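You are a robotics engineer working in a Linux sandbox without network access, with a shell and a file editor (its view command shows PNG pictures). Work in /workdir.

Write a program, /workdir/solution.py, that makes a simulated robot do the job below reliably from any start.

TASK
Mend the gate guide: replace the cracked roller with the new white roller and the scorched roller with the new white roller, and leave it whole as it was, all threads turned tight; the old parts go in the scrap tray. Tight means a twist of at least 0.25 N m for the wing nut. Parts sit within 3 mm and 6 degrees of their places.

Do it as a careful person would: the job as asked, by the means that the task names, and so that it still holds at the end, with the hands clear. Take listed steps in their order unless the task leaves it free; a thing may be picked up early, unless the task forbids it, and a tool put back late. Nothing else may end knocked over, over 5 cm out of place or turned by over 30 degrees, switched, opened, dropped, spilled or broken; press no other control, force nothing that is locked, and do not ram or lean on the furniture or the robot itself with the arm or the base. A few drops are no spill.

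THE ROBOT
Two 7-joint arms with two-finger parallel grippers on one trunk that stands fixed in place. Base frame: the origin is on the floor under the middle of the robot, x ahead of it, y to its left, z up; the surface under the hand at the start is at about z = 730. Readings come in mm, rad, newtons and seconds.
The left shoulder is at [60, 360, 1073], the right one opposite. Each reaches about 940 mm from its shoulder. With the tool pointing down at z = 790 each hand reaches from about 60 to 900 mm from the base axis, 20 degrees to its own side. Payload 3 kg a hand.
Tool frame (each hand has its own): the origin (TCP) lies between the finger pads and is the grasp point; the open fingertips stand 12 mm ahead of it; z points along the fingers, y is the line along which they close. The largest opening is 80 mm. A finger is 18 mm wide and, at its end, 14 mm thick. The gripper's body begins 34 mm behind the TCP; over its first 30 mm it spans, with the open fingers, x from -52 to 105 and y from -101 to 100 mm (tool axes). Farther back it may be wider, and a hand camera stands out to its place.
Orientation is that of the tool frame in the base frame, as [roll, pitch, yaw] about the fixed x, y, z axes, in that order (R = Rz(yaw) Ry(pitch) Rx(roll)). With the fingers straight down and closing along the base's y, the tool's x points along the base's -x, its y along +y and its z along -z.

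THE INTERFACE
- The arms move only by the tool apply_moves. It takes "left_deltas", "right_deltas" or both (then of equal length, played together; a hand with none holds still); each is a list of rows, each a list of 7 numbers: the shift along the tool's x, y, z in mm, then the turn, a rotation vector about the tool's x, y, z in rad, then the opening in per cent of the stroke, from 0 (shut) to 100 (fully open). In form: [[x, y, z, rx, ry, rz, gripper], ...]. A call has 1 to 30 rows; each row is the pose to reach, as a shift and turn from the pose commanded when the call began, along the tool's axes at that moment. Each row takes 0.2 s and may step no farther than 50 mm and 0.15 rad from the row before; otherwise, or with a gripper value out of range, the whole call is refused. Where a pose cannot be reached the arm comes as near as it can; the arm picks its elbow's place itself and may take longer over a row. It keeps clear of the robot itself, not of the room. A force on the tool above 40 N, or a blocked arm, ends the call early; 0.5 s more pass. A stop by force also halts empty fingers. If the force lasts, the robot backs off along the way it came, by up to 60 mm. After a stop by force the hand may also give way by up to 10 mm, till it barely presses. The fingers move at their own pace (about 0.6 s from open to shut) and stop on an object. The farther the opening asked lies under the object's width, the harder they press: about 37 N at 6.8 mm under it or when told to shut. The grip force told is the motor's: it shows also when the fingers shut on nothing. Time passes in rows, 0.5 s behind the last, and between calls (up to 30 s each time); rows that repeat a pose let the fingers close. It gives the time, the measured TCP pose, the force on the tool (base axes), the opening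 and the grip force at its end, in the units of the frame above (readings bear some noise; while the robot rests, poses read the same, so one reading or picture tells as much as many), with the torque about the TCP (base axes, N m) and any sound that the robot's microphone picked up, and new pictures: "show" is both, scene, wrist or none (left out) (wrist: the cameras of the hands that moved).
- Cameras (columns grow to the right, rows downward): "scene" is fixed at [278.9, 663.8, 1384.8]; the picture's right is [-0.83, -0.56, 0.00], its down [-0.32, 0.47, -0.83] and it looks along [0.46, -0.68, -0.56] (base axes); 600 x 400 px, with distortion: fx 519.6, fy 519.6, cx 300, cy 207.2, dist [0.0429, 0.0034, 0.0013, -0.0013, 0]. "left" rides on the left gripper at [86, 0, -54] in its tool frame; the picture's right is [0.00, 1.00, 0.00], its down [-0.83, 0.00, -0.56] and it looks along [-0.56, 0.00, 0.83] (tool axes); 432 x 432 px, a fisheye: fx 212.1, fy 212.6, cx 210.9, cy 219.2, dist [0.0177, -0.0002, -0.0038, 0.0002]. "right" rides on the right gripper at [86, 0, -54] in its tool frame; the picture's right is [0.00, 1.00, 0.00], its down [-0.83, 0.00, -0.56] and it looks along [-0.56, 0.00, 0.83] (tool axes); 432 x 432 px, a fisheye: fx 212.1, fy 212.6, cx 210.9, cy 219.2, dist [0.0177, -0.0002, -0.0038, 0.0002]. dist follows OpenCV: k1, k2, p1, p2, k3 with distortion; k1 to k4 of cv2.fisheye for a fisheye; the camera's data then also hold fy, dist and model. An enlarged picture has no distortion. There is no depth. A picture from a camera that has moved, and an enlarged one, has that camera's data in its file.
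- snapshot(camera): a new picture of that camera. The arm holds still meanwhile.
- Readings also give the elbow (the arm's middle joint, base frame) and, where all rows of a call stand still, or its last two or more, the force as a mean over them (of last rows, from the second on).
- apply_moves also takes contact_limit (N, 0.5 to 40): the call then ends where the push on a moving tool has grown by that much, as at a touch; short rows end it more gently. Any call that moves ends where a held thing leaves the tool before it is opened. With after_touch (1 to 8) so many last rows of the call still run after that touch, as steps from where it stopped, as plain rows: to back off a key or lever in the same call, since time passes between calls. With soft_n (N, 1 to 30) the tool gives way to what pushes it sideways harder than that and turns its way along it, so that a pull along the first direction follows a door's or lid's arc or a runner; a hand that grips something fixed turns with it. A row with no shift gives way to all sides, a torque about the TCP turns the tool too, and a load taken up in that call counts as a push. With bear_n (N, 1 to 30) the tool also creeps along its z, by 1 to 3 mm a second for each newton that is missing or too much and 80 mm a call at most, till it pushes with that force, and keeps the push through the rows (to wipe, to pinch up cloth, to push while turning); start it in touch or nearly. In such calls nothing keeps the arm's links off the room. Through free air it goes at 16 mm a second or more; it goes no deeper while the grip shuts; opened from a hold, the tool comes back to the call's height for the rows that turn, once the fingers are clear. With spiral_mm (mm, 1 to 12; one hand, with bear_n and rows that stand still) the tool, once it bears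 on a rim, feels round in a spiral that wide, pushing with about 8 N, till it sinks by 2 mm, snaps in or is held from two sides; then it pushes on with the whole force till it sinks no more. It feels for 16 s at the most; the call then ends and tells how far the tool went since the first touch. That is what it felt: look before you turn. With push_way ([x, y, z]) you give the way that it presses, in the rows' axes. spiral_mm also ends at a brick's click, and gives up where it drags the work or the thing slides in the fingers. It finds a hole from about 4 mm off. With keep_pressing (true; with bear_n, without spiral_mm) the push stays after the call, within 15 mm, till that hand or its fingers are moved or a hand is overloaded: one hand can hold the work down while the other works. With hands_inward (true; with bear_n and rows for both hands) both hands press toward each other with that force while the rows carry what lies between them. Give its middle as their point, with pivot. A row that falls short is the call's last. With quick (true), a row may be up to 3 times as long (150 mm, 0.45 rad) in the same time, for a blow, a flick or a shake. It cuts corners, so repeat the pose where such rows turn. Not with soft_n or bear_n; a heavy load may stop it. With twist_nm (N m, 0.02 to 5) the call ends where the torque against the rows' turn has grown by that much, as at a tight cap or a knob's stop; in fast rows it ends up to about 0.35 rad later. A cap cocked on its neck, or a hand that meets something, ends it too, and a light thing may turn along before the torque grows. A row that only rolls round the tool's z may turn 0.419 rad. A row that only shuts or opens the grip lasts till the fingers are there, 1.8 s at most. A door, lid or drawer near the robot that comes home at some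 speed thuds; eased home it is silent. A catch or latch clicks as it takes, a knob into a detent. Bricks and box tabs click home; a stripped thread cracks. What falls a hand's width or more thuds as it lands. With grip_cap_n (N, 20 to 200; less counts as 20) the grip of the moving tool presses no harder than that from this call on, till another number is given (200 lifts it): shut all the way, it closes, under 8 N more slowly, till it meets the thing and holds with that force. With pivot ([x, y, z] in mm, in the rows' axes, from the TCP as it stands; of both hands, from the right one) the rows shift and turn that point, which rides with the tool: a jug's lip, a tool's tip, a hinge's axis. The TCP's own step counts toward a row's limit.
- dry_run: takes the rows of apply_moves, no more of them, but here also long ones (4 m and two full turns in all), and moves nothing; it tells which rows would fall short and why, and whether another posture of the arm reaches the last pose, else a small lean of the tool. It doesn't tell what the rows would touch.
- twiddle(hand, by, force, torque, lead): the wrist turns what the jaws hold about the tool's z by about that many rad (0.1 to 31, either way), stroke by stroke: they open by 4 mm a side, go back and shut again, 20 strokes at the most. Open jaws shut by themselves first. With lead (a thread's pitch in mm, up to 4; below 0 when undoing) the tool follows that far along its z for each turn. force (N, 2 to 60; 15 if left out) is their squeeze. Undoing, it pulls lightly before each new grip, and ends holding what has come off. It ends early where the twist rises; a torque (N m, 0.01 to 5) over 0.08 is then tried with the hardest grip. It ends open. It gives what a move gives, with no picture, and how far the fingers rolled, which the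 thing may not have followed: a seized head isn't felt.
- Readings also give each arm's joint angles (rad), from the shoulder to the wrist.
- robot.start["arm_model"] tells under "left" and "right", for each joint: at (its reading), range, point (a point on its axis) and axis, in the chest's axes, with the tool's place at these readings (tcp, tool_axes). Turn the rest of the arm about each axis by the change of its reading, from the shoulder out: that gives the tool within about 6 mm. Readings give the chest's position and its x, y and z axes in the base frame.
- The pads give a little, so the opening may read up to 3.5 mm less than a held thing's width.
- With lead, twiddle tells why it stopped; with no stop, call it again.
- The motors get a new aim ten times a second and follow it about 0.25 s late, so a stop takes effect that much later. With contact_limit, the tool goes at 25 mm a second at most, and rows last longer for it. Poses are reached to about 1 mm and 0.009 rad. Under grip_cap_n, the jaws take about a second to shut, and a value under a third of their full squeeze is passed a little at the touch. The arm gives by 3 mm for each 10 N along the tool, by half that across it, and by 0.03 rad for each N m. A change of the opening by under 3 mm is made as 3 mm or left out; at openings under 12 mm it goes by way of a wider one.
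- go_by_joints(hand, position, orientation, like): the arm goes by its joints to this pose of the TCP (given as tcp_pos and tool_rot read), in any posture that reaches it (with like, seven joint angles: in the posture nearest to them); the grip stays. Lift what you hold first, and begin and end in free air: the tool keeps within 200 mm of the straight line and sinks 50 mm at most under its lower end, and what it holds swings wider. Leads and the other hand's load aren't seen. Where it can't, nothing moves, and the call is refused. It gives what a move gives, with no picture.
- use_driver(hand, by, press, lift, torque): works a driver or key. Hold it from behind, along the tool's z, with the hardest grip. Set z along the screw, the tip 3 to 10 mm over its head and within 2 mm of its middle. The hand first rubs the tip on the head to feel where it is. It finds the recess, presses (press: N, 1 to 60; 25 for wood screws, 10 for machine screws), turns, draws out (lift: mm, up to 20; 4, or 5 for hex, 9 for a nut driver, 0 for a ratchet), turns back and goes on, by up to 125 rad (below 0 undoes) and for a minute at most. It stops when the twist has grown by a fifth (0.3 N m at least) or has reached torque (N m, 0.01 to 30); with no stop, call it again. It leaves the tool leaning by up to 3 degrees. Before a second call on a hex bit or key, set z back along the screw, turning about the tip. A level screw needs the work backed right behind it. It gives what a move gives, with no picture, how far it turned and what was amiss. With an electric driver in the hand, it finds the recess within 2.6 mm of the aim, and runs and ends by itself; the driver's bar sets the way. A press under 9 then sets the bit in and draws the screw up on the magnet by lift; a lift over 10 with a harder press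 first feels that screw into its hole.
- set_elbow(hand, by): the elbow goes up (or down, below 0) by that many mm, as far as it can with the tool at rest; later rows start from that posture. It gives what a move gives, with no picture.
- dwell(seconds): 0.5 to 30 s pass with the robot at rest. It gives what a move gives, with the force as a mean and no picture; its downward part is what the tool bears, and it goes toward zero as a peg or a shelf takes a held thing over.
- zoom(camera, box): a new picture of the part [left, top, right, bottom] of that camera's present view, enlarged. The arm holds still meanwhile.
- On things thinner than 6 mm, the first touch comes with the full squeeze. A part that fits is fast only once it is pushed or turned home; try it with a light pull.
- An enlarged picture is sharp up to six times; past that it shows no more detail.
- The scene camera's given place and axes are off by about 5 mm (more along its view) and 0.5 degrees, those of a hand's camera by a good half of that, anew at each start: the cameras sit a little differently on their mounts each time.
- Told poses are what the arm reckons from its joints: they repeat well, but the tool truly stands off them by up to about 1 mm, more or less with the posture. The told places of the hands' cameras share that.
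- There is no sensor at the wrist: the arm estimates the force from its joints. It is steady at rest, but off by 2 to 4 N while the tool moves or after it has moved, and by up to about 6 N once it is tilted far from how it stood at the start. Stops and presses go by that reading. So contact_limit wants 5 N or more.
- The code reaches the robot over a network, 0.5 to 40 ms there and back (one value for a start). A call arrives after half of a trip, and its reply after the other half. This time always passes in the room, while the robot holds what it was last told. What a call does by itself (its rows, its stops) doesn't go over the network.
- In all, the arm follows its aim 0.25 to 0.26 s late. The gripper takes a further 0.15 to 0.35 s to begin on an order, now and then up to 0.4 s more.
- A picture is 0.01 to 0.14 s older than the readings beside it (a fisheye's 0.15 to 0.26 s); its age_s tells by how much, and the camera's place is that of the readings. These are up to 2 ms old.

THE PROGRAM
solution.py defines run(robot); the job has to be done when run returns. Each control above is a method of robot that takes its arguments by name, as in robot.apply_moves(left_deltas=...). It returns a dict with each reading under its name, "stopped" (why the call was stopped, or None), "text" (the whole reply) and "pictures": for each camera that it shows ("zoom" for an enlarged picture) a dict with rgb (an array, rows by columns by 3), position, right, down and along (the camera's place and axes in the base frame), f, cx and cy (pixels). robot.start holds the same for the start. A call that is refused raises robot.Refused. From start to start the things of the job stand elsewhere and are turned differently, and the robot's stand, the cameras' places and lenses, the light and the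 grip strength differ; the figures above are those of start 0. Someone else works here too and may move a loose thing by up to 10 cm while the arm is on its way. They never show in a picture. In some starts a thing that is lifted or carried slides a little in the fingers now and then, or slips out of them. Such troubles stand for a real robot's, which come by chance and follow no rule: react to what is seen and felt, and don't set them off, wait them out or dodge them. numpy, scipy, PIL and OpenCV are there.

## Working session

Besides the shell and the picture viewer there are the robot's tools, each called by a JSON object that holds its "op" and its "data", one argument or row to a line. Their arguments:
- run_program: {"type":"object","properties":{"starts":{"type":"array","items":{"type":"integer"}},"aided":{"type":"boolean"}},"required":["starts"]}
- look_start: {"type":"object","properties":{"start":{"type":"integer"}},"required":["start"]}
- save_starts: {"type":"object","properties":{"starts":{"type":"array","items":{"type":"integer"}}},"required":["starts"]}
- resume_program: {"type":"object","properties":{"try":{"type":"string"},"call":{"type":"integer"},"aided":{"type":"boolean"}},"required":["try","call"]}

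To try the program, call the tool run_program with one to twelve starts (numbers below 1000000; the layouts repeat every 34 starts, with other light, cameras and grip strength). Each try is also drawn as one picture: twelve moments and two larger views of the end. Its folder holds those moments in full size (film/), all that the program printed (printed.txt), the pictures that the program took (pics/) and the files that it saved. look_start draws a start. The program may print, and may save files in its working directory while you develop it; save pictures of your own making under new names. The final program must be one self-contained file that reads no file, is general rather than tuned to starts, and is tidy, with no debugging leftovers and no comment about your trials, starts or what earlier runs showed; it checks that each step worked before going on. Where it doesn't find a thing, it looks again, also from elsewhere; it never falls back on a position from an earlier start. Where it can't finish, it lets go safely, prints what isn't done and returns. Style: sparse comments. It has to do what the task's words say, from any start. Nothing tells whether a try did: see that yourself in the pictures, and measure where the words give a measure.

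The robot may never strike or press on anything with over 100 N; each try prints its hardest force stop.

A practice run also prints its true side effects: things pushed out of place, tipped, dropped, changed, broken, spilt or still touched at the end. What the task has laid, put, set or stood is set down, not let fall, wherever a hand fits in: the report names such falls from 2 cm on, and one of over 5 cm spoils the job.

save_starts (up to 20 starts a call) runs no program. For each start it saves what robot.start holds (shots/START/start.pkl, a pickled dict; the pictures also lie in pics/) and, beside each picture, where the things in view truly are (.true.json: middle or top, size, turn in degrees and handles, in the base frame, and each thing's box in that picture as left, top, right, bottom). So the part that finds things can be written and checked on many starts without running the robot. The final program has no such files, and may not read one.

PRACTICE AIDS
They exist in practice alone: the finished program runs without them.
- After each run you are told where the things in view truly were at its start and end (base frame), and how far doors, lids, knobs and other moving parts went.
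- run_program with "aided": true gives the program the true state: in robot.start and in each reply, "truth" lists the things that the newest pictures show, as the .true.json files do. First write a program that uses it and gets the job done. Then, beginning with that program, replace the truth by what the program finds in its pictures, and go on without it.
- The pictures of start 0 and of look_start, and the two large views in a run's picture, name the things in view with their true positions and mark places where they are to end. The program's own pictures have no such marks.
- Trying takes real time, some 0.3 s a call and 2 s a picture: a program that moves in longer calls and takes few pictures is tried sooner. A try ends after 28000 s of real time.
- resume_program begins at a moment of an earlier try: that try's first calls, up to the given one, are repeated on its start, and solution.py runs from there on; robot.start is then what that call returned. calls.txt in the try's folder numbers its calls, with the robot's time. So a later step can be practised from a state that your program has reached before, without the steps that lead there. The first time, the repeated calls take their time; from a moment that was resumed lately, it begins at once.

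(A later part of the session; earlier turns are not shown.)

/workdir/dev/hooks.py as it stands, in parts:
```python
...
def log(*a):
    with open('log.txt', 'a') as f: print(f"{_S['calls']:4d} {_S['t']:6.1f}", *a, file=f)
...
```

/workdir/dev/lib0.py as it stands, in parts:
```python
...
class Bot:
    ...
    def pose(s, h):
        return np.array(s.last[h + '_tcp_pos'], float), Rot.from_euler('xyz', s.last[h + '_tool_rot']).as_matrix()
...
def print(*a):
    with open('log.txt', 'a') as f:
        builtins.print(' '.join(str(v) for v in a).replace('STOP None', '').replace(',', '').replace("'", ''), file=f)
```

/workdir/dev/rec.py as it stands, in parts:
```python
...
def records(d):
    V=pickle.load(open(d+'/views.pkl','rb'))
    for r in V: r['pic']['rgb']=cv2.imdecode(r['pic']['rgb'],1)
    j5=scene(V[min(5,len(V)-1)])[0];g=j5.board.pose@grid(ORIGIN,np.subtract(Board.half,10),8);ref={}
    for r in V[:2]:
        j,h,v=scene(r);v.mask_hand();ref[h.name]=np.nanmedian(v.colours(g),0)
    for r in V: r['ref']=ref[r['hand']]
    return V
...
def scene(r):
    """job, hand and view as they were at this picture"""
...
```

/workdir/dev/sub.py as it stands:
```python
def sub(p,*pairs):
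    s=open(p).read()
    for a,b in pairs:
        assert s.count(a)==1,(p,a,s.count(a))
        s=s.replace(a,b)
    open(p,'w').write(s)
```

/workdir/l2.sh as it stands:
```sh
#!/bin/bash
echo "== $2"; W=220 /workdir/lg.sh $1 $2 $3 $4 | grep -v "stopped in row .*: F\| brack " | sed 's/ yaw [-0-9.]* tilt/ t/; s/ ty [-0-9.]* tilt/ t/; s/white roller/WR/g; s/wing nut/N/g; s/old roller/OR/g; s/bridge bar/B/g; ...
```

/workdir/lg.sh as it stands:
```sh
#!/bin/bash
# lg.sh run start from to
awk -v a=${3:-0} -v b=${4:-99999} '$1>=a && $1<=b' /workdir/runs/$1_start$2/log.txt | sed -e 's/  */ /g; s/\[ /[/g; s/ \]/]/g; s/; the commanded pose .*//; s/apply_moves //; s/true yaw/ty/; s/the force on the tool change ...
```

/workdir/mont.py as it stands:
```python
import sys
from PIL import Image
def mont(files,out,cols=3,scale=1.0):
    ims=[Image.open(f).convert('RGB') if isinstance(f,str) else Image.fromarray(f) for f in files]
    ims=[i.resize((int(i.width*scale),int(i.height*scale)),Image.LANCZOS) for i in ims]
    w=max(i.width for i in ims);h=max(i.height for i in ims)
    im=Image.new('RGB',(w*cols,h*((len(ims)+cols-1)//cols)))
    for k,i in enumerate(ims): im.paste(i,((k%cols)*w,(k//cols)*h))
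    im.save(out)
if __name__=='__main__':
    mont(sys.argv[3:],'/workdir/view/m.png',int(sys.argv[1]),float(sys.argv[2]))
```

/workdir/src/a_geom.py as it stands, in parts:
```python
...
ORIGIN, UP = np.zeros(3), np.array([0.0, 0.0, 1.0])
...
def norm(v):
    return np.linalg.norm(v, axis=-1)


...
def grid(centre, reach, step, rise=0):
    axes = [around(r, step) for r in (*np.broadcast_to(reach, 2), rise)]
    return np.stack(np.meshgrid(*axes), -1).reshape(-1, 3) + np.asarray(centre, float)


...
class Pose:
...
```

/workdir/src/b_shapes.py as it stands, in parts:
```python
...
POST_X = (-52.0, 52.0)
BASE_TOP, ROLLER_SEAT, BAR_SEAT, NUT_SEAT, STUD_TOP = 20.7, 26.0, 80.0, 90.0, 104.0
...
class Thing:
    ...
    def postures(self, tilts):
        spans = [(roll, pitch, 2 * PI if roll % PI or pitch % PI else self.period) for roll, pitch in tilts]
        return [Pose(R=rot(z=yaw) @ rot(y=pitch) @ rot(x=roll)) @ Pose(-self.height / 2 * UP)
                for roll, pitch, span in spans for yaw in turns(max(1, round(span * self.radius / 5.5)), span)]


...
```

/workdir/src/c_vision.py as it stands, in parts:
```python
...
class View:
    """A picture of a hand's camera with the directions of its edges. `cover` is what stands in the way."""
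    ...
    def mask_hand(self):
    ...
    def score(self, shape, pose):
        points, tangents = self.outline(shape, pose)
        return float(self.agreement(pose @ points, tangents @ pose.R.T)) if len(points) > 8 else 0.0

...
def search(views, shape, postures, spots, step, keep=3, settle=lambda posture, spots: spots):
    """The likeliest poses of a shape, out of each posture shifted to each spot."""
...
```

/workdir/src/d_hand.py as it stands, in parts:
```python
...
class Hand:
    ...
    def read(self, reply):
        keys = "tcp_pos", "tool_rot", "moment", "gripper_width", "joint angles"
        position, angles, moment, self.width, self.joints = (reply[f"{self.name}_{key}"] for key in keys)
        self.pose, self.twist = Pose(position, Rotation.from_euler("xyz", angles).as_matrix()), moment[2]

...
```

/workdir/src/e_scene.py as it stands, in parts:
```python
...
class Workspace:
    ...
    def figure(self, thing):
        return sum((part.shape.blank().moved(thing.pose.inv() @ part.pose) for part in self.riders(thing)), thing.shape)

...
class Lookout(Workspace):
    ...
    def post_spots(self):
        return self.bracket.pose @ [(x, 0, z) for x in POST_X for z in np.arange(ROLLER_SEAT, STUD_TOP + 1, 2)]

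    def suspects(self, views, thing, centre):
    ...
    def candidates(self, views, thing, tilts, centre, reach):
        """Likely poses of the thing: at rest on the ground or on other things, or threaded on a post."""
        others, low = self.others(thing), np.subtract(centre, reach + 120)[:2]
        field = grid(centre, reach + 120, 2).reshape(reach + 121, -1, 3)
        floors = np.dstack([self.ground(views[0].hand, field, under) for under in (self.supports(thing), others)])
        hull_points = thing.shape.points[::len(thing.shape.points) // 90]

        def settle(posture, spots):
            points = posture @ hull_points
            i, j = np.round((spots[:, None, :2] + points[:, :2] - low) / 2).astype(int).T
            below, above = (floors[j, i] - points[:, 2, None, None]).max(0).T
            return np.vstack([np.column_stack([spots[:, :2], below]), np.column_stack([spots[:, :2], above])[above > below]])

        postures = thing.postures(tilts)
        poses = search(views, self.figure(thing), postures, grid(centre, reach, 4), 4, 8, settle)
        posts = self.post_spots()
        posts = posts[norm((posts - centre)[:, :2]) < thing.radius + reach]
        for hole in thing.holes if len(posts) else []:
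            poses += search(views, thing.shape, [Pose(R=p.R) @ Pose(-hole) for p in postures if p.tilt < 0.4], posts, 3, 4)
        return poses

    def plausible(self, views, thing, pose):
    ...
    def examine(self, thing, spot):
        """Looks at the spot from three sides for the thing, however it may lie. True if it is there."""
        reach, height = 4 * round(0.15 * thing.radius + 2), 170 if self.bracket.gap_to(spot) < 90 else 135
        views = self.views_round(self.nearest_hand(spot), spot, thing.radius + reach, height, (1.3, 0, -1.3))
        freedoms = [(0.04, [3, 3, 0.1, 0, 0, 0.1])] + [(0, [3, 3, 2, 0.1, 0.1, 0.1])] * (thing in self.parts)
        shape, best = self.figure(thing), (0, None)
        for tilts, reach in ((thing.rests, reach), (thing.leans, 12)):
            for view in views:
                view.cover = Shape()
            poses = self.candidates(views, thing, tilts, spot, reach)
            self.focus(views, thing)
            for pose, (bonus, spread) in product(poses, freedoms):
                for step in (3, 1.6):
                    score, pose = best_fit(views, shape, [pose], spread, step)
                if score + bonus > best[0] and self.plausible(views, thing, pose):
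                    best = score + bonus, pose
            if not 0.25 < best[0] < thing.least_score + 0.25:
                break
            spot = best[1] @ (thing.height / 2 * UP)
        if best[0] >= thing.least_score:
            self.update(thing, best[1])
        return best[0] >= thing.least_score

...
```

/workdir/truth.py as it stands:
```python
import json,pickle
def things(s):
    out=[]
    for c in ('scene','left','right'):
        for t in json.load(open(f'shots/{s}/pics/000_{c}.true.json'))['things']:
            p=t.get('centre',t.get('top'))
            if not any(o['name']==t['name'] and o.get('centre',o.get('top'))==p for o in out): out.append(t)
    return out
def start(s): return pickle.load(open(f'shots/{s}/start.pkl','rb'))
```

{"op": "run_program", "data": {
  "starts": [2,4,5,13,23,32],
  "aided": true
}}

```text
start 2: the program ran to its end; ended at 1837 s after 1026 calls; force stops 0; side effects: none; picture: runs/027_start2/film.png
truly, at the start (base frame, mm): guide bracket middle [728.0, -158.0, 794.0], turned -80.0 degrees; white roller middle [829.0, -183.0, 768.0], turned -85.0 degrees; white roller middle [788.0, -377.0, 768.0], turned 99.0 degrees; bridge bar middle [728.0, -158.0, 827.0], turned -80.0 degrees; wing nut middle [719.0, -107.0, 844.0], turned -80.0 degrees; wing nut middle [737.0, -209.0, 844.0], turned -80.0 degrees; cracked roller middle [719.0, -107.0, 794.0], turned -80.0 degrees; scorched roller middle [737.0, -209.0, 794.0], turned -80.0 degrees; scrap tray top [830.0, 208.0, 746.0], turned -90.0 degrees; scrap tray middle [830.0, 208.0, 756.0], turned -90.0 degrees
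truly, at the end (base frame, mm): guide bracket middle [727.0, -158.0, 794.0], turned -80.0 degrees; white roller middle [718.0, -107.0, 794.0], turned -33.0 degrees; white roller middle [735.0, -210.0, 794.0], turned 112.0 degrees; bridge bar middle [726.0, -158.0, 827.0], turned -80.0 degrees; wing nut middle [718.0, -107.0, 844.0], turned -9.0 degrees; wing nut middle [735.0, -209.0, 844.0], turned 160.0 degrees; cracked roller middle [686.0, 159.0, 768.0], turned -37.0 degrees; scorched roller middle [828.0, 167.0, 772.0], turned 1.0 degrees; scrap tray top [830.0, 208.0, 746.0], turned -90.0 degrees; cloth middle [602.0, -661.0, 741.0], its own corners [[629.0, -701.0, 731.0], [663.0, -602.0, 731.0], [526.0, -580.0, 731.0], [537.0, -721.0, 733.0]], 54% lying open
injected drop
Stopped: the old roller could not be brought to its place. Not done: check the scrap tray.

start 4: the program ran to its end; ended at 1180 s after 573 calls; force stops 0; side effects: none; picture: runs/027_start4/film.png
truly, at the start (base frame, mm): guide bracket middle [677.0, -145.0, 794.0], turned -72.0 degrees; white roller middle [878.0, -131.0, 768.0], turned -19.0 degrees; white roller middle [876.0, -259.0, 768.0], turned 122.0 degrees; bridge bar middle [677.0, -145.0, 827.0], turned -72.0 degrees; wing nut middle [661.0, -96.0, 844.0], turned -72.0 degrees; wing nut middle [693.0, -195.0, 844.0], turned -72.0 degrees; cracked roller middle [661.0, -96.0, 794.0], turned -72.0 degrees; scorched roller middle [693.0, -195.0, 794.0], turned -72.0 degrees; scrap tray top [792.0, 342.0, 746.0], turned -90.0 degrees; cloth middle [552.0, -511.0, 741.0], its own corners [[579.0, -551.0, 731.0], [613.0, -452.0, 731.0], [476.0, -430.0, 731.0], [487.0, -571.0, 733.0]], 54%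 lying open; brown job board middle [712.0, 72.0, 736.0], turned -90.0 degrees
truly, at the end (base frame, mm): guide bracket middle [675.0, -145.0, 794.0], turned -72.0 degrees; white roller middle [658.0, -95.0, 794.0], turned -10.0 degrees; white roller middle [691.0, -194.0, 794.0], turned 152.0 degrees; bridge bar middle [675.0, -144.0, 827.0], turned -72.0 degrees; wing nut middle [658.0, -95.0, 844.0], turned -69.0 degrees; wing nut middle [691.0, -194.0, 844.0], turned 167.0 degrees; cracked roller middle [794.0, 384.0, 772.0], turned 50.0 degrees; scorched roller middle [792.0, 303.0, 772.0], turned -77.0 degrees; scrap tray top [792.0, 342.0, 746.0], turned -90.0 degrees; cloth middle [552.0, -511.0, 741.0], its own corners [[579.0, -551.0, 731.0], [613.0, -452.0, 731.0], [476.0, -430.0, 731.0], [487.0, -571.0, 733.0]], 54% lying open; scrap tray middle [792.0, 342.0, 756.0], turned -90.0 degrees
injected drop
injected drop
injected drop
The gate guide is mended and the old rollers are in the scrap tray.

start 5: the program ran to its end; ended at 1217 s after 526 calls; force stops 0; side effects: guide worn0 was dropped, not set down; picture: runs/027_start5/film.png
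truly, at the start (base frame, mm): guide bracket middle [673.0, -118.0, 794.0], turned -120.0 degrees; white roller middle [836.0, -138.0, 768.0], turned -179.0 degrees; white roller middle [772.0, -290.0, 768.0], turned 177.0 degrees; bridge bar middle [673.0, -118.0, 827.0], turned -120.0 degrees; wing nut middle [699.0, -73.0, 844.0], turned -120.0 degrees; wing nut middle [647.0, -163.0, 844.0], turned -120.0 degrees; cracked roller middle [699.0, -73.0, 794.0], turned -120.0 degrees; scorched roller middle [647.0, -163.0, 794.0], turned -120.0 degrees; scrap tray top [779.0, 261.0, 746.0], turned -89.0 degrees; scrap tray middle [779.0, 261.0, 756.0], turned -89.0 degrees; brown job board middle [701.0, -10.0, 736.0], turned -89.0 degrees
truly, at the end (base frame, mm): guide bracket middle [673.0, -117.0, 794.0], turned -120.0 degrees; white roller middle [836.0, -138.0, 768.0], turned -179.0 degrees; white roller middle [772.0, -289.0, 768.0], turned 177.0 degrees; bridge bar middle [626.0, -351.0, 747.0], turned -120.0 degrees; wing nut middle [601.0, 10.0, 754.0], turned -175.0 degrees; wing nut middle [542.0, -91.0, 754.0], turned -2.0 degrees; cracked roller middle [1082.0, 470.0, 753.0], turned 6.0 degrees; scorched roller middle [647.0, -163.0, 794.0], turned -120.0 degrees; scrap tray top [779.0, 261.0, 746.0], turned -89.0 degrees; cloth middle [552.0, -611.0, 741.0], its own corners [[579.0, -651.0, 731.0], [613.0, -552.0, 731.0], [476.0, -530.0, 731.0], [487.0, -671.0, 733.0]], 54% lying open
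injected drop
injected drop
injected drop
Stopped: the old roller is nowhere to be seen. Not done: replace the cracked roller, replace the scorched roller, put the bar back, screw the first wing nut tight, screw the second wing nut tight, check the scrap tray.

start 13: the program ran to its end; ended at 1629 s after 747 calls; force stops 0; side effects: none; picture: runs/027_start13/film.png
truly, at the start (base frame, mm): guide bracket middle [699.0, -67.0, 794.0], turned -129.0 degrees; white roller middle [873.0, 123.0, 768.0], turned -131.0 degrees; white roller middle [906.0, -184.0, 768.0], turned -139.0 degrees; bridge bar middle [699.0, -67.0, 827.0], turned -129.0 degrees; wing nut middle [732.0, -26.0, 844.0], turned -129.0 degrees; wing nut middle [667.0, -107.0, 844.0], turned -129.0 degrees; cracked roller middle [732.0, -26.0, 794.0], turned -129.0 degrees; scorched roller middle [667.0, -107.0, 794.0], turned -129.0 degrees; scrap tray top [843.0, 330.0, 746.0], turned -90.0 degrees; cloth middle [602.0, -511.0, 741.0], its own corners [[629.0, -551.0, 731.0], [663.0, -452.0, 731.0], [526.0, -430.0, 731.0], [537.0, -571.0, 733.0]], 54% lying open
truly, at the end (base frame, mm): guide bracket middle [697.0, -65.0, 794.0], turned -129.0 degrees; white roller middle [730.0, -24.0, 794.0], turned -145.0 degrees; white roller middle [665.0, -106.0, 794.0], turned -131.0 degrees; bridge bar middle [697.0, -65.0, 827.0], turned -129.0 degrees; wing nut middle [730.0, -25.0, 844.0], turned 177.0 degrees; wing nut middle [651.0, -110.0, 850.0], turned -153.0 degrees; cracked roller middle [844.0, 370.0, 772.0], turned -91.0 degrees; scorched roller middle [841.0, 290.0, 772.0], turned -140.0 degrees; scrap tray top [843.0, 330.0, 746.0], turned -90.0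 degrees; cloth middle [602.0, -511.0, 741.0], its own corners [[629.0, -551.0, 731.0], [663.0, -452.0, 731.0], [526.0, -430.0, 731.0], [537.0, -571.0, 733.0]], 54% lying open
injected drop
injected drop
injected drop
the old roller slipped out of the fingers
injected drop
Stopped: the wing nut is nowhere to be seen. Not done: screw the second wing nut tight, check the scrap tray.

start 23: the program ran to its end; ended at 1128 s after 486 calls; force stops 0; side effects: none; picture: runs/027_start23/film.png
truly, at the start (base frame, mm): guide bracket middle [680.0, 21.0, 794.0], turned -84.0 degrees; white roller middle [799.0, -65.0, 768.0], turned 11.0 degrees; white roller middle [760.0, -227.0, 768.0], turned -70.0 degrees; bridge bar middle [680.0, 21.0, 827.0], turned -84.0 degrees; wing nut middle [674.0, 73.0, 844.0], turned -84.0 degrees; wing nut middle [685.0, -30.0, 844.0], turned -84.0 degrees; cracked roller middle [674.0, 73.0, 794.0], turned -84.0 degrees; scorched roller middle [685.0, -30.0, 794.0], turned -84.0 degrees; scrap tray top [823.0, 331.0, 746.0], turned -90.0 degrees; brown job board middle [742.0, 62.0, 736.0], turned -90.0 degrees; scrap tray middle [823.0, 331.0, 756.0], turned -90.0 degrees; cloth middle [602.0, -511.0, 741.0], its own corners [[629.0, -551.0, 731.0], [663.0, -452.0, 731.0], [526.0, -430.0, 731.0], [537.0, -571.0, 733.0]], 54% lying open
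truly, at the end (base frame, mm): guide bracket middle [680.0, 21.0, 794.0], turned -84.0 degrees; white roller middle [934.0, 0.0, 768.0], turned 163.0 degrees; white roller middle [760.0, -227.0, 768.0], turned -70.0 degrees; bridge bar middle [592.0, 26.0, 747.0], turned -94.0 degrees; wing nut middle [660.0, 202.0, 754.0], turned -45.0 degrees; wing nut middle [579.0, -141.0, 754.0], turned -159.0 degrees; cracked roller middle [825.0, 374.0, 772.0], turned -57.0 degrees; scorched roller middle [685.0, -31.0, 794.0], turned -84.0 degrees; scrap tray top [823.0, 331.0, 746.0], turned -90.0 degrees; cloth middle [602.0, -511.0, 741.0], its own corners [[629.0, -551.0, 731.0], [663.0, -452.0, 731.0], [526.0, -430.0, 731.0], [537.0, -571.0, 733.0]], 54% lying open
injected drop
injected drop
injected drop
injected drop
Stopped: no hand can get at the white roller where it lies. Not done: replace the cracked roller, replace the scorched roller, put the bar back, screw the first wing nut tight, screw the second wing nut tight, check the scrap tray.

start 32: the program ran to its end; ended at 1485 s after 670 calls; force stops 0; side effects: none; picture: runs/027_start32/film.png
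truly, at the start (base frame, mm): guide bracket middle [683.0, -3.0, 794.0], turned -138.0 degrees; white roller middle [837.0, -116.0, 768.0], turned -84.0 degrees; white roller middle [885.0, -315.0, 768.0], turned 106.0 degrees; bridge bar middle [683.0, -3.0, 827.0], turned -138.0 degrees; wing nut middle [722.0, 31.0, 844.0], turned -138.0 degrees; wing nut middle [644.0, -38.0, 844.0], turned -138.0 degrees; cracked roller middle [722.0, 31.0, 794.0], turned -138.0 degrees; scorched roller middle [644.0, -38.0, 794.0], turned -138.0 degrees; scrap tray top [782.0, 274.0, 746.0], turned -89.0 degrees; scrap tray middle [782.0, 274.0, 756.0], turned -89.0 degrees; brown job board middle [706.0, 3.0, 736.0], turned -89.0 degrees
truly, at the end (base frame, mm): guide bracket middle [687.0, -6.0, 794.0], turned -137.0 degrees; white roller middle [724.0, 30.0, 794.0], turned -80.0 degrees; white roller middle [648.0, -42.0, 794.0], turned 135.0 degrees; bridge bar middle [686.0, -7.0, 827.0], turned -137.0 degrees; wing nut middle [665.0, 46.0, 757.0], turned -151.0 degrees; wing nut middle [722.0, -138.0, 754.0], turned 169.0 degrees; cracked roller middle [782.0, 316.0, 772.0], turned -112.0 degrees; scorched roller middle [782.0, 234.0, 772.0], turned -138.0 degrees; scrap tray top [782.0, 274.0, 746.0], turned -89.0 degrees; cloth middle [552.0, -611.0, 741.0], its own corners [[579.0, -651.0, 731.0], [613.0, -552.0, 731.0], [476.0, -530.0, 731.0], [487.0, -671.0, 733.0]], 54% lying open
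injected drop
injected drop
injected drop
injected drop
Stopped: the wing nut is nowhere to be seen. Not done: screw the first wing nut tight, screw the second wing nut tight, check the scrap tray.
```

```bash
cd /workdir; python3 dev/summ.py 027 | cut -c1-1100
```

```text
2 |0 fl1.0 fl0.3 |1 20:MOVE-bracket u 22:HUNT-cpu st ex t0 u p |2 u p 166:DROP-wing_nut 174:HUNT-nut st ex t0 p |3 p |4 p p |5 p 296:MOVE-scrap_tray 296:MOVE-scrap_tray p |6 p |7 342:MOVE-bracket p 354:HUNT-cpu st ex t0 T0.04:0.69,0.71 |8 422:MOVE-bracket p 434:HUNT-cpu st ex t0 T0.07:0.62,0.67 |9 510:HUNT-roller st ex t0 525:HUNT-roller st ex ex t0 p 555:HUNT-tray st ex t0 570:short52.1 p 596:short51.7 p 622:short51.7 p 648:short51.9 p 674:short52.1 p 700:short51.7 p 726:short51.9 p 752:short51.7 p 778:short52.2 p 804:short51.7 p 830:short51.7 p 856:short51.8 p 882:short52.0 p 908:short51.7 p 934:short51.7 p 960:short51.7 p 986:short51.9 p 1012:short51.9 |10 
4 |0 fl0.7 fl0.4 |1 u p |2 u p 145:DROP-wing_nut 153:HUNT-nut st ex t0 |3 p |4 p 196:DROP-old_roller 204:HUNT-roller st ex t0 p p |5 p p |6 p 314:DROP-bridge_bar 322:HUNT-bar st ex t0 332:SHOVE-bridge_bar 345:SHOVE-bridge_bar R 385:HUNT-bar st ex t0 p |7 p T0.02:0.67,0.8 |8 p T-0.01:0.52,0.6 |9 |10 loa-0.05
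5 |0 fl0.8 fl0.0 |1 u p |2 u p 144:DROP-wing_nut 152:HUNT-nut st ex t102 R 182:HUNT-nut st ex t0 |3 192:MOVE-scrap_tray p 203:DROP-bridge_bar 211:HUNT-bar st ex t0 p |4 242:MOVE-bracket 245:HUNT-cpu st ex t0 p 274:DROP-old_roller 282:HUNT-roller st ex ex ex ex ex st ex ex ex st ex ex ex st ex st ex ex ex st ex ex ex 423:UNWIND-right ex ex st ex st ex ex ex st ex ex ex st ex ex ex |5 
13 |0 fl0.6 fl0.3 |1 u p |2 u p 144:DROP-wing_nut 152:HUNT-nut st ex ex ex ex ex t0 p |3 p 217:DROP-bridge_bar 225:HUNT-bar st ex t0 p |4 256:MOVE-bracket 259:HUNT-cpu st ex t0 p 299:MOVE-scrap_tray p |5 p 332:DROP-old_roller p 351:!the_held_thing_left_the_tool; p 370:HUNT-tray st ex t0 p 407:short2.7 |6 p 430:short2.0 |7 p T-0.01:0.54,0.74 |8 p 518:DROP-wing_nut 527:HUNT-nut ex st ex ex st ex st ex ex ex st st ex ex ex st ex ex ex ex ex st ex ex ex st ex ex ex st ex ex ex st ex ex ex |9 
23 |0 fl0.4 fl1.0 |1 u p |2 u p 143:DROP-wing_nut 151:HUNT-nut st ex t101 161:SHOVE-wing_nut |3 p 172:DROP-bridge_bar 180:HUNT-bar st ex t0 |4 191:MOVE-scrap_tray p 204:HUNT-tray st ex t0 217:slid[1,0,5][0,-2,0] 225:MOVE-scrap_tray R 236:DROP-wing_nut 244:HUNT-nut st ex t100 R 274:HUNT-nut st ex t119 R 305:HUNT-nut st ex t0 315:MOVE-scrap_tray p 325:DROP-white_roller 333:HUNT-roller ex ex st ex ex 364:UNWIND-left ex ex st ex st st ex ex ex st ex ex ex st ex ex ex ex st ex t180 483:SHOVE-white_roller |5 win0.58 loa0.56
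32 |0 fl0.0 fl0.8 |1 u p 77:DROP-wing_nut 85:HUNT-nut st ex t101 R 115:HUNT-nut st ex t119 R 146:HUNT-nut st ex t0 |2 u p |3 p 235:DROP-bridge_bar 243:HUNT-bar st ex t0 |4 p p 287:DROP-white_roller 296:HUNT-roller ex t0 p |5 p 348:MOVE-scrap_tray p 364:short2.3 |6 371:SHOVE-bridge_bar 385:SHOVE-bridge_bar R 410:slid[17,0,17][0,27,0] 412:slid[12,0,-16][0,0,0] 422:HUNT-bar st ex t0 p 449:short2.0 drift[4, -4, 2] |7 p 466:DROP-wing_nut 475:HUNT-nut 476:UNWIND-left ex st ex ex ex st st ex st ex ex ex 547:UNWIND-right st ex ex ex st ex ex ex ex st st st ex ex ex st ex ex ex |8 loa0.39
```

```bash
cd /workdir && ./l2.sh 027 13 518 560 | cut -c1-200; ./l2.sh 027 32 466 510 | cut -c1-200; cat dev/show.py
```

```text
== 13
518 DROP - wing_nut [662.6 -104.5 880.3] on bracket [52. 0. 138.]
527 sight v140 right False 0.00 N [664.2 -104.9 754.3] t 0.0 | ERR [13.2 5.1 -95.7] t 49
527 HUNT N cpu 145
533 examine v143 False [663.9 -104.9 844.3] [[651.0, -110.0, 850.0], 49]
537 station v145 [664.2 -104.9 742.]
543 examine v148 False [729.5 -24.2 844.3] [[730.0, -25.0, 844.0], 0]
549 examine v151 False [663.9 -104.9 844.3] [[651.0, -110.0, 850.0], 49]
553 station v153 [661.9 -77.6 742.]
559 examine v156 False [729.2 -151.7 754.3] [[651.0, -110.0, 850.0], 49]
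== 32
466 DROP - wing_nut [708. 29.1 876.9] on bracket [-41.6 -10.3 134.9]
475 sight v126 right False 0.00 N [724.3 29.5 754.] t 0.1 | ERR [59.3 -16.5 -3.] t 63
475 HUNT N cpu 148
476 UNWIND - left
484 examine v129 False [723.4 29. 844.1] [[665.0, 46.0, 757.0], 63]
488 station v131 [724.3 29.5 742.]
494 examine v134 False [660.3 46.1 754.8] [[665.0, 46.0, 757.0], 63]
500 examine v137 False [723.4 29. 844.1] [[665.0, 46.0, 757.0], 63]
507 examine v140 False [647.4 -42. 844.] [[665.0, 46.0, 757.0], 63]
exec(open('/workdir/dev/rec.py').read())
V=records(f'runs/{sys.argv[1]}');ims=[]
for k in sys.argv[2:]:
    j,h,v=scene(V[int(k)]);im=cv2.resize(draw(v,[]),(360,360),interpolation=cv2.INTER_AREA);cv2.putText(im,k,(5,20),0,.7,(255,255,0),2);ims.append(im)
while len(ims)>5 and len(ims)%5: ims.append(ims[0]*0)
cv2.imwrite('view/m.png',np.vstack([np.hstack(ims[i:i+5]) for i in range(0,len(ims),5)])[...,::-1])
```

```bash
cd /workdir && python3 dev/show.py 027_start13 141 142 143 && cp view/m.png view/a.png && python3 dev/show.py 027_start32 132 133 134 && python3 -c "
import cv2,numpy as np
cv2.imwrite('view/m.png',np.vstack([cv2.imread('view/a.png'),cv2.imread('view/m.png')]))"
```

```text
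(no output)
```

View /workdir/view/m.png

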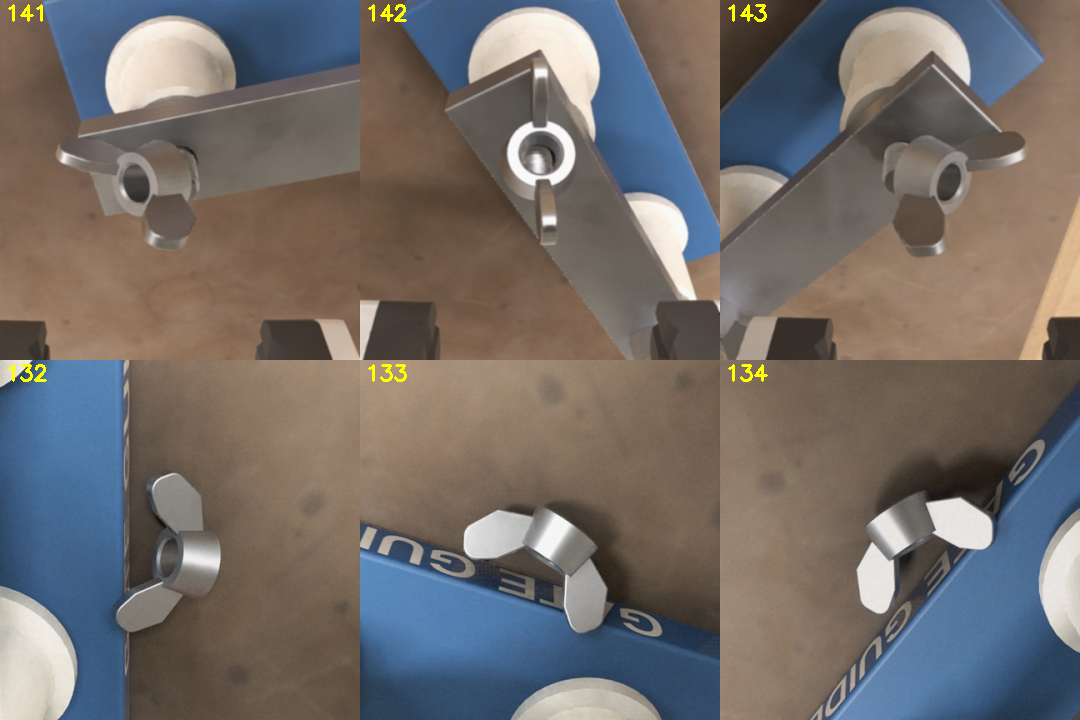

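```bash
cd /workdir && cat > dev/t_ex.py <<'E'
exec(open('/workdir/dev/rec.py').read())
import re
# usage: t_ex.py 'runs/glob' [pos|neg] [limit]
mode=sys.argv[2];lim=int(sys.argv[3]) if len(sys.argv)>3 else 99
_bf=best_fit
for d in sorted(glob.glob(sys.argv[1])):
    V=None;n=0;seen=set()
    for l in open(d+'/log.txt'):
        m=re.search(r'examine v(\d+) (\w+) \[([^\]]*)\] (.*)',l)
        if not m: continue
        k=int(m.group(1));spot=np.array(m.group(3).split(),float);t=eval(m.group(4))
        V=V or records(d)
        j,h,v=scene(V[k]);th=j.things[V[k]['part']]
        there=bool(t) and norm((spot-t[0])[:2])<th.radius*.6+8 and all(norm(o.middle-t[0])>8 for o in j.things if o is not th and type(o) is type(th))
        key=(th.name,*np.round(spot/15).astype(int))
        if there!=(mode=='pos') or key in seen or n>=lim: continue
        seen.add(key);n+=1
        vs=[View(h,V[q]['pic'],V[q]['width']) for q in (k-2,k-1,k) if 'examine' in V[q]['who'] and (q>k-2 or int(d[5:8])>26)]
        for v in vs: v.mask_hand()
        j.views_round=lambda *a:vs;t0=time.process_time();S=[0]
        pl=j.plausible
        def plaus(views,thing,pose):
            r=pl(views,thing,pose)
            if r: S.append(np.mean([v.score(j.figure(th),pose) for v in vs]))
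            return r
        j.plausible=plaus
        r=j.examine(th,spot)
        print(d[5:],k,th.name,m.group(2),'->',r,f'{max(S):.2f}',*((th.middle-t[0],round(np.degrees(th.pose.tilt)),t[1]) if r and t else ()),f'{time.process_time()-t0:.0f}s',flush=True)
E
python3 dev/t_ex.py 'runs/027_start[13][23]' pos
```

```text
027_start13 43 wing nut True -> True 0.65 [-1.1  0.7  0.2] 0 0 15s
027_start13 58 bridge bar True -> True 0.82 [-1.3  1.   0.3] 0 0 20s
027_start13 70 bracket True -> True 0.85 [-1.6  0.9 -0.1] 0 0 5s
027_start13 104 scrap tray True -> True 0.88 [1.1 1.  0.6] 0 0 4s
027_start32 22 wing nut True -> True 0.77 [-0.4  0.9  1.9] 102 100 3s
027_start32 32 wing nut True -> True 0.70 [-0.1  0.1  0.6] 120 120 3s
027_start32 42 wing nut True -> True 0.73 [-0.2  0.1  1.1] 0 0 3s
027_start32 61 bridge bar True -> True 0.93 [-0.   0.2  0.7] 0 0 18s
027_start32 76 white roller True -> True 0.82 [0.4 0.2 2. ] 0 0 3s
027_start32 114 bridge bar True -> True 0.92 [-0.2 -0.3  0.8] 0 0 14s
027_start32 134 wing nut False -> True 0.77 [-0.2 -0.   1.7] 64 63 11s
```

```bash
cd /workdir && python3 - <<'E'
import sys; sys.path.insert(0,'dev')
from sub import sub
sub('src/e_scene.py',
('''        postures = thing.postures(tilts)
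        poses = search(views, self.figure(thing), postures, grid(centre, reach, 4), 4, 8, settle)
        posts = self.post_spots()
        posts = posts[norm((posts - centre)[:, :2]) < thing.radius + reach]
        for hole in thing.holes if len(posts) else []:
            poses += search(views, thing.shape, [Pose(R=p.R) @ Pose(-hole) for p in postures if p.tilt < 0.4], posts, 3, 4)
        return poses
''','''        shape, postures = self.figure(thing), thing.postures(tilts)
        poses = search(views, shape, postures, grid(centre, reach, 4), 4, 80, settle)
        posts = self.post_spots()
        posts = posts[norm((posts - centre)[:, :2]) < thing.radius + reach]
        for hole in thing.holes if len(posts) else []:
            poses += search(views, shape, [Pose(R=p.R) @ Pose(-hole) for p in postures if p.tilt < 1.1], posts, 3, 20)
        return search(views, shape, poses, grid(ORIGIN, 4, 2, 4), 2, 10)
'''),
('''        return self.bracket.pose @ [(x, 0, z) for x in POST_X for z in np.arange(ROLLER_SEAT, STUD_TOP + 1, 2)]
''','''        post = np.vstack([np.outer(np.arange(ROLLER_SEAT, STUD_TOP, 2), UP), grid((STUD_TOP - 3) * UP, 6, 3, 3)])
        return self.bracket.pose @ np.vstack([post + (x, 0, 0) for x in POST_X])
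'''))
sub('dev/t_ex.py',("th.radius*.6+8 and","th.radius*.6+8 and th.name!='x' and"),("        key=(th.name,*np.round(spot/15).astype(int))\n","        key=(th.name,*np.round(spot/15).astype(int),*(t[0] if t and there else ()))\n"),("r=j.examine(th,spot)","r=j.examine(th,spot+np.random.uniform(-2,2,3))"))
E
(python3 dev/t_ex.py 'runs/027_*' pos > /tmp/a.txt 2>&1 &); python3 dev/t_ex.py 'runs/022_*' pos; sleep 15; cat /tmp/a.txt
```

```text
022_start13 38 wing nut True -> True 0.66 [-1.3  0.5  0.6] 0 0 3s
022_start13 46 bracket False -> True 0.80 [-1.6 -0.4  1.5] 0 0 4s
022_start13 56 bracket False -> True 0.83 [-0.8  0.5 -0.4] 0 0 5s
022_start13 60 bracket False -> True 0.79 [-1.1  0.  -0.5] 0 0 4s
022_start13 67 bracket False -> True 0.79 [-1.3 -0.3  1.5] 0 0 4s
022_start13 72 bracket False -> True 0.80 [-1.6  0.6 -4.5] 0 0 4s
022_start13 82 bracket False -> True 0.84 [-0.9  0.6 -0.5] 0 0 4s
022_start15 30 wing nut True -> True 0.75 [-0.1 -1.2  2.7] 180 180 3s
022_start15 39 wing nut True -> True 0.72 [-0.1 -0.1  1. ] 0 0 3s
022_start15 48 bridge bar True -> True 0.88 [-0.1  0.3  2.7] 0 0 17s
022_start15 57 old roller True -> True 0.82 [-0.5 -0.4  1.7] 1 0 2s
022_start15 78 white roller True -> True 0.91 [-0.9 -0.7  1. ] 0 0 2s
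022_start15 96 bridge bar True -> True 0.91 [ 0.5 -0.1  1. ] 0 180 11s
022_start15 114 wing nut True -> True 0.65 [-0.  -1.6  0.4] 0 0 12s
022_start2 36 bridge bar True -> True 0.90 [-1.4  0.4  0.1] 0 180 14s
022_start2 72 bridge bar True -> True 0.93 [-1.4 -0.1  0. ] 0 180 15s
022_start2 81 bridge bar True -> True 0.93 [ 0.2 -0.1  1.4] 0 180 11s
022_start2 97 wing nut True -> True 0.75 [-1.6  0.4  0.7] 0 0 3s
022_start2 264 bracket False -> True 0.77 [-1.1 -0.2 -0.5] 0 0 4s
022_start2 281 bracket False -> True 0.80 [-0.9 -0.4 -0.5] 0 0 4s
022_start2 288 bracket False -> True 0.77 [-1.7 -0.7 -0.5] 0 0 4s
022_start23 23 wing nut True -> True 0.67 [ 0.3 -0.2  0.3] 0 0 3s
022_start23 31 bracket False -> True 0.84 [-1.  -0.8  0.6] 0 0 4s
022_start23 35 bracket False -> True 0.86 [-1.5 -1.   0.6] 0 0 4s
022_start23 41 bracket False -> True 0.84 [-0.  -0.6 -3.3] 0 0 4s
022_start23 62 bracket False -> True 0.89 [-0.5 -0.5  0.7] 0 0 4s
022_start27 21 wing nut True -> True 0.77 [-1.9  1.1  2.1] 180 180 3s
022_start27 31 wing nut True -> True 0.81 [-0.6  0.3  0.4] 100 100 3s
022_start27 42 wing nut True -> True 0.73 [-0.3 -0.2  0.3] 0 0 3s
022_start27 54 wing nut True -> True 0.74 [-0.7  0.   0.9] 1 0 3s
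022_start27 63 bridge bar True -> True 0.90 [-1.1 -0.1  0.5] 0 0 14s
022_start27 79 white roller True -> True 0.90 [-1.7  0.1  2.3] 0 0 3s
022_start27 109 bridge bar True -> True 0.92 [-1.4  0.   0.5] 0 0 12s
022_start30 21 wing nut True -> True 0.82 [0.  0.9 2.5] 100 100 3s
022_start30 30 wing nut True -> True 0.72 [-0.6 -0.3 -0.6] 0 0 3s
022_start32 21 wing nut True -> True 0.76 [0.2 0.5 1.1] 0 0 3s
022_start32 39 bridge bar True -> True 0.87 [-1.2 -1.2 -2.8] 0 0 17s
022_start32 78 bridge bar True -> True 0.92 [-1.6 -0.6 -2.9] 0 0 10s
022_start32 97 bracket False -> True 0.81 [0.  0.5 0.4] 0 0 4s
022_start32 108 bracket False -> True 0.80 [0.4 1.2 0.3] 0 0 5s
022_start32 115 bracket False -> True 0.82 [0.2 0.7 0.3] 0 0 4s
022_start32 120 bracket False -> True 0.79 [0.5 0.8 0.3] 0 0 5s
022_start4 42 old roller True -> True 0.85 [0.4 0.5 1.9] 0 0 3s
022_start4 51 white roller True -> True 0.82 [-0.5 -0.9  0.6] 0 0 3s
022_start4 74 bridge bar True -> True 0.89 [-1.1 -1.1  0.5] 0 0 20s
022_start5 31 bracket False -> True 0.85 [-0.9  1.1 -0.4] 0 0 6s
022_start5 41 bracket False -> True 0.85 [-0.8  0.7 -2.4] 0 0 6s
022_start5 52 bracket False -> True 0.85 [-1.   0.9 -0.4] 0 0 5s
022_start5 57 bracket False -> True 0.87 [-0.8  1.1 -0.5] 0 0 5s
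022_start5 67 bracket False -> True 0.87 [-1.2  1.  -0.4] 0 0 5s
022_start7 36 bridge bar True -> True 0.91 [0.4 0.6 0.1] 0 0 16s
022_start7 59 old roller True -> True 0.79 [ 0.2 -0.4  0.8] 0 0 2s
022_start7 89 wing nut True -> True 0.74 [-0.1 -0.5  0.9] 0 0 3s
027_start13 43 wing nut True -> True 0.65 [-1.1  0.7  0.2] 0 0 21s
027_start13 58 bridge bar True -> True 0.81 [-1.3  1.   0.3] 0 0 25s
027_start13 70 bracket True -> True 0.85 [-1.6  0.9 -0.1] 0 0 6s
027_start13 104 scrap tray True -> True 0.89 [ 0.8  1.3 -1.4] 0 0 5s
027_start13 143 wing nut False -> True 0.73 [-1.8  0.3 -0. ] 49 49 18s
027_start2 15 bracket True -> True 0.82 [-1.6  0.1 -0.2] 0 0 6s
027_start2 43 wing nut True -> True 0.62 [-1.5 -0.5 -0.5] 0 0 19s
027_start2 98 bracket True -> True 0.82 [-1.3  0.1 -0.2] 0 0 7s
027_start2 117 bracket True -> True 0.83 [-1.7 -0.2 -0.2] 0 0 7s
027_start2 135 old roller True -> True 0.87 [ 0.3 -0.1  1.2] 0 0 5s
027_start2 145 old roller True -> True 0.88 [-0.3  0.5  1.7] 1 0 9s
027_start2 153 scrap tray True -> True 0.86 [0.1 1.4 1. ] 0 0 5s
027_start23 31 wing nut True -> True 0.73 [-0.6 -0.6  1.4] 101 100 4s
027_start23 41 bridge bar True -> True 0.91 [-0.7 -0.3  1.1] 0 0 21s
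027_start23 50 scrap tray True -> True 0.88 [ 1.8  1.5 -0.9] 0 0 4s
027_start23 63 wing nut True -> True 0.67 [-0.5 -0.3  2.1] 100 100 5s
027_start23 73 wing nut True -> True 0.66 [-0.8 -0.2  1.5] 120 120 13s
027_start23 83 wing nut True -> True 0.69 [-1.4 -0.5  0.6] 0 0 14s
027_start23 157 white roller True -> True 0.78 [-1.8 -1.   0.2] 180 180 4s
027_start32 22 wing nut True -> True 0.79 [-0.6  0.9  2.4] 100 100 4s
027_start32 32 wing nut True -> True 0.76 [-0.4  0.3  2. ] 120 120 4s
027_start32 42 wing nut True -> True 0.72 [-0.4  0.5  2.5] 0 0 4s
027_start32 61 bridge bar True -> True 0.93 [-0.   0.2  0.7] 0 0 23s
027_start32 76 white roller True -> True 0.81 [0.4 0.2 2. ] 0 0 3s
027_start32 114 bridge bar True -> True 0.92 [-0.2 -0.3  0.8] 0 0 16s
027_start32 134 wing nut False -> True 0.73 [-0.3  0.2  1.9] 67 63 18s
027_start4 31 wing nut True -> True 0.72 [-0.1 -0.1  0.5] 0 0 6s
027_start4 47 old roller True -> True 0.83 [0.4 0.1 1. ] 0 0 5s
027_start4 83 bridge bar True -> True 0.92 [-1.1 -0.7  0.5] 0 0 28s
027_start4 99 bridge bar True -> True 0.91 [ 0.1 -0.   0.8] 0 0 17s
027_start5 31 wing nut True -> True 0.76 [-1.1  1.3  1.7] 100 100 4s
027_start5 41 wing nut True -> True 0.66 [-0.7  1.4  1.9] 0 0 5s
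```

```bash
cd /workdir && sed -i 's/(0.04, \[3, 3, 0.1, 0, 0, 0.1\])/(0.04, [3, 3, 2, 0, 0, 0.1])/' src/e_scene.py; (timeout 500 python3 dev/t_ex.py 'runs/027_start[13]*' neg 12 > /tmp/a.txt 2>&1 &); timeout 500 python3 dev/t_ex.py 'runs/027_start[25]*' neg 12 > /tmp/b.txt; sleep 60; cat /tmp/a.txt /tmp/b.txt | awk '{printf "%s %s %s %s %s %s; ", substr($1,10),$2,$3,$7,$8,$9} END{print ""}'; grep -- "-> True" /tmp/a.txt /tmp/b.txt; ./l2.sh 027 13 144 200 | cut -c1-170; ./l2.sh 027 32 365 450 | cut -c1-190
```

```text
13 31 wing False 0.23 20s; 13 34 wing False 0.28 15s; 13 37 wing False 0.20 5s; 13 40 wing False 0.00 6s; 13 156 wing False 0.00 5s; 13 161 wing False 0.30 13s; 13 164 wing False 0.21 6s; 13 167 wing False 0.20 5s; 13 174 wing False 0.25 14s; 13 177 wing False 0.20 5s; 13 180 wing False 0.19 6s; 13 186 wing False 0.20 5s; 32 129 wing False 0.00 5s; 32 140 wing False 0.00 5s; 32 147 wing False 0.18 5s; 32 152 wing False 0.24 14s; 32 155 wing False 0.20 4s; 32 158 wing False 0.13 4s; 32 163 wing False 0.28 12s; 32 166 wing False 0.24 4s; 32 169 wing False 0.19 4s; 32 178 wing False 0.21 18s; 32 196 wing False 0.15 4s; 32 199 wing False 0.15 4s; 027_start5 51 bridge True 0.83 [-1.; 5 63 bracket 0.85 [-0.9 0.4; 2 142 old False 0.16 6s; 23 90 white False 0.00 5s; 23 98 white False 0.31 12s; 23 101 white False 0.00 5s; 23 107 white False 0.00 4s; 23 112 white False 0.00 5s; 23 119 white False 0.18 4s; 23 122 white False 0.17 5s; 23 125 white False 0.16 4s; 23 130 white False 0.08 5s; 23 133 white False 0.15 4s; 23 136 white False 0.11 3s; 23 142 white False 0.35 10s; 5 76 old False 0.32 10s; 5 79 old True 0.47 [-386.9; 5 82 old False 0.15 4s; 5 85 old False 0.08 4s; 5 88 old False 0.00 4s; 5 93 old False 0.27 8s; 5 96 old False 0.31 8s; 5 99 old False 0.33 8s;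 5 104 old False 0.21 3s; 5 107 old False 0.35 8s; 5 110 old False 0.20 3s; 5 115 old False 0.14 3s; 
/tmp/b.txt:027_start5 79 old roller False -> True 0.47 [-386.9 -166.2   38.7] 100 98 11s
== 13
144 DROP - wing_nut [643.3 -142.5 876.3] on bracket [93.8 6.7 134.]
152 sight v26 right False 0.03 N [612.5 -195.9 754.3] t 0.0 | ERR [-43.5 -73.9 -89.7] t 0
152 HUNT N cpu 28
156 station v28 [612.5 -195.9 742.]
162 examine v31 False [546.4 -463.7 742.3] [[656.0, -122.0, 844.0], 0]
168 examine v34 False [611.6 -472.1 742.3] [[656.0, -122.0, 844.0], 0]
174 examine v37 False [540.5 -495.9 742.3] [[656.0, -122.0, 844.0], 0]
180 examine v40 False [729.8 -24.9 844.3] [[656.0, -122.0, 844.0], 0]
186 examine v43 [664.4 -105.8 844.3] [[656.0, -122.0, 844.0], 0]
186 HUNTED v43 0.63 cpu 71 N [654.9 -121.3 844.2] t 0.0 | ERR [-1.1 0.7 0.2] t 0 on bracket [70. 2.3 101.9]
191 sight v45 right 0.64 N [655.1 -121.1 843.8] t 0.5 | ERR [-0.9 0.9 -0.2] t 0
191 pick - right N 19.5 [655.1 -121.1 847.4] [-0.3 -0.4 23.9] s553 cost 2.6 to board 0
194 lower short -0.2 off [-0.2 0.1 -0.2] w 42.0 s553 None
198 load v46 0.68 w 19.7 slid [-0.1 -0. -1.5] [-1.4 -1.4 -0.1] N [600.2 -217.5 817.3] t 2.0 | ERR [-1.8 0.5 0.3] t 2
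200 lower short 0.6 off [-0.4 0.2 0.6] w 19.7 s490 N
== 32
371 sight v98 right 0.74 WR [641.8 -38.3 793.8] t 0.8 | ERR [-2.2 -0.3 -0.2] t 0
371 STEP put the bar back cpu 116
371 SHOVE - bridge_bar [10.7 -84.1 5.7]
375 lower short -0.7 off [0.7 -0.2 -0.7] w 0.0 s533 None
385 sight v100 left 0.80 B [656.5 89. 747.6] t 0.1 | ERR [-0.5 0. 0.6] t 0
385 SHOVE - bridge_bar [-42.6 -84.6 5.5]
388 lower short -0.8 off [-0.2 0.3 -0.8] w 0.0 s557 None
398 sight v102 left 0.90 B [651.9 88.6 747.] t 0.1 | ERR [-0.1 0.6 -0.] t 0
403 sight v104 left 0.90 B [652.5 89.1 747.2] t 0.1 | ERR [0.5 1.1 0.2] t 0
403 pick rough left B 37.2 [652.5 89.2 758.6] [-26. 8.9 -108.9] s575 cost 21.4 to board 0
406 lower short -0.5 off [0.9 0.5 -0.5] w 58.7 s575 None
410 load v105 0.46 w 31.8 slid [16.7 0.2 16.9] [-0.5 27.3 0.1] B [594.7 171.2 787.4] t 27.5 | ERR [-7.3 16.2 -21.6] t 0
412 load v106 0.48 w 31.8 slid [12.3 -0.1 -15.9] [-0. 0.5 0.] B [591.5 177.7 826.6] t 9.2 | ERR [-12.5 27.7 -24.4] t 19
414 load v107 0.48 w 31.8 slid [-0. -0. -0.1] [0. -0. -0.] B [600.3 159.6 827.9] t 11.7 | ERR [-12.7 28.6 -22.1] t 16
416 lower short 0.2 off [-0.7 0.7 0.2] w 31.8 s442 B
422 sight v109 left False 0.39 B [599.1 159.7 767.] t 11.6 | ERR [-14.9 31.7 20.] t 0
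422 HUNT B cpu 133
426 station v111 [599.1 159.7 742.]
432 examine v114 [613.6 128.5 747.8] [[614.0, 128.0, 747.0], 0]
432 HUNTED v114 0.92 cpu 145 B [613.8 127.7 747.8] t 0.0 | ERR [-0.2 -0.3 0.8] t 0 on bracket [-36.4 -141.9 5.7]
438 sight v116 right 0.86 B [612.4 126.6 747.8] t 0.1 | ERR [-1.6 -1.4 0.8] t 0
438 pick - right B 31.8 [612.4 126.5 755.8] [0.1 0. 114.8] s657 cost 1.2 to bracket 0
441 lower short 0.4 off [0.4 -0. 0.4] w 53.9 s657 None
447 load v118 0.87 w 31.8 slid [-0.2 0. -1.8] [-0.1 -0.5 -0.1] B [678.7 -3.8 874.1] t 0.4 | ERR [-2.3 -1.8 1.1] t 0
449 lower short 2.0 off [1. 0.2 2.] w 31.8 s631 Bgrep: /tmp/a.txt: binary file matches
```

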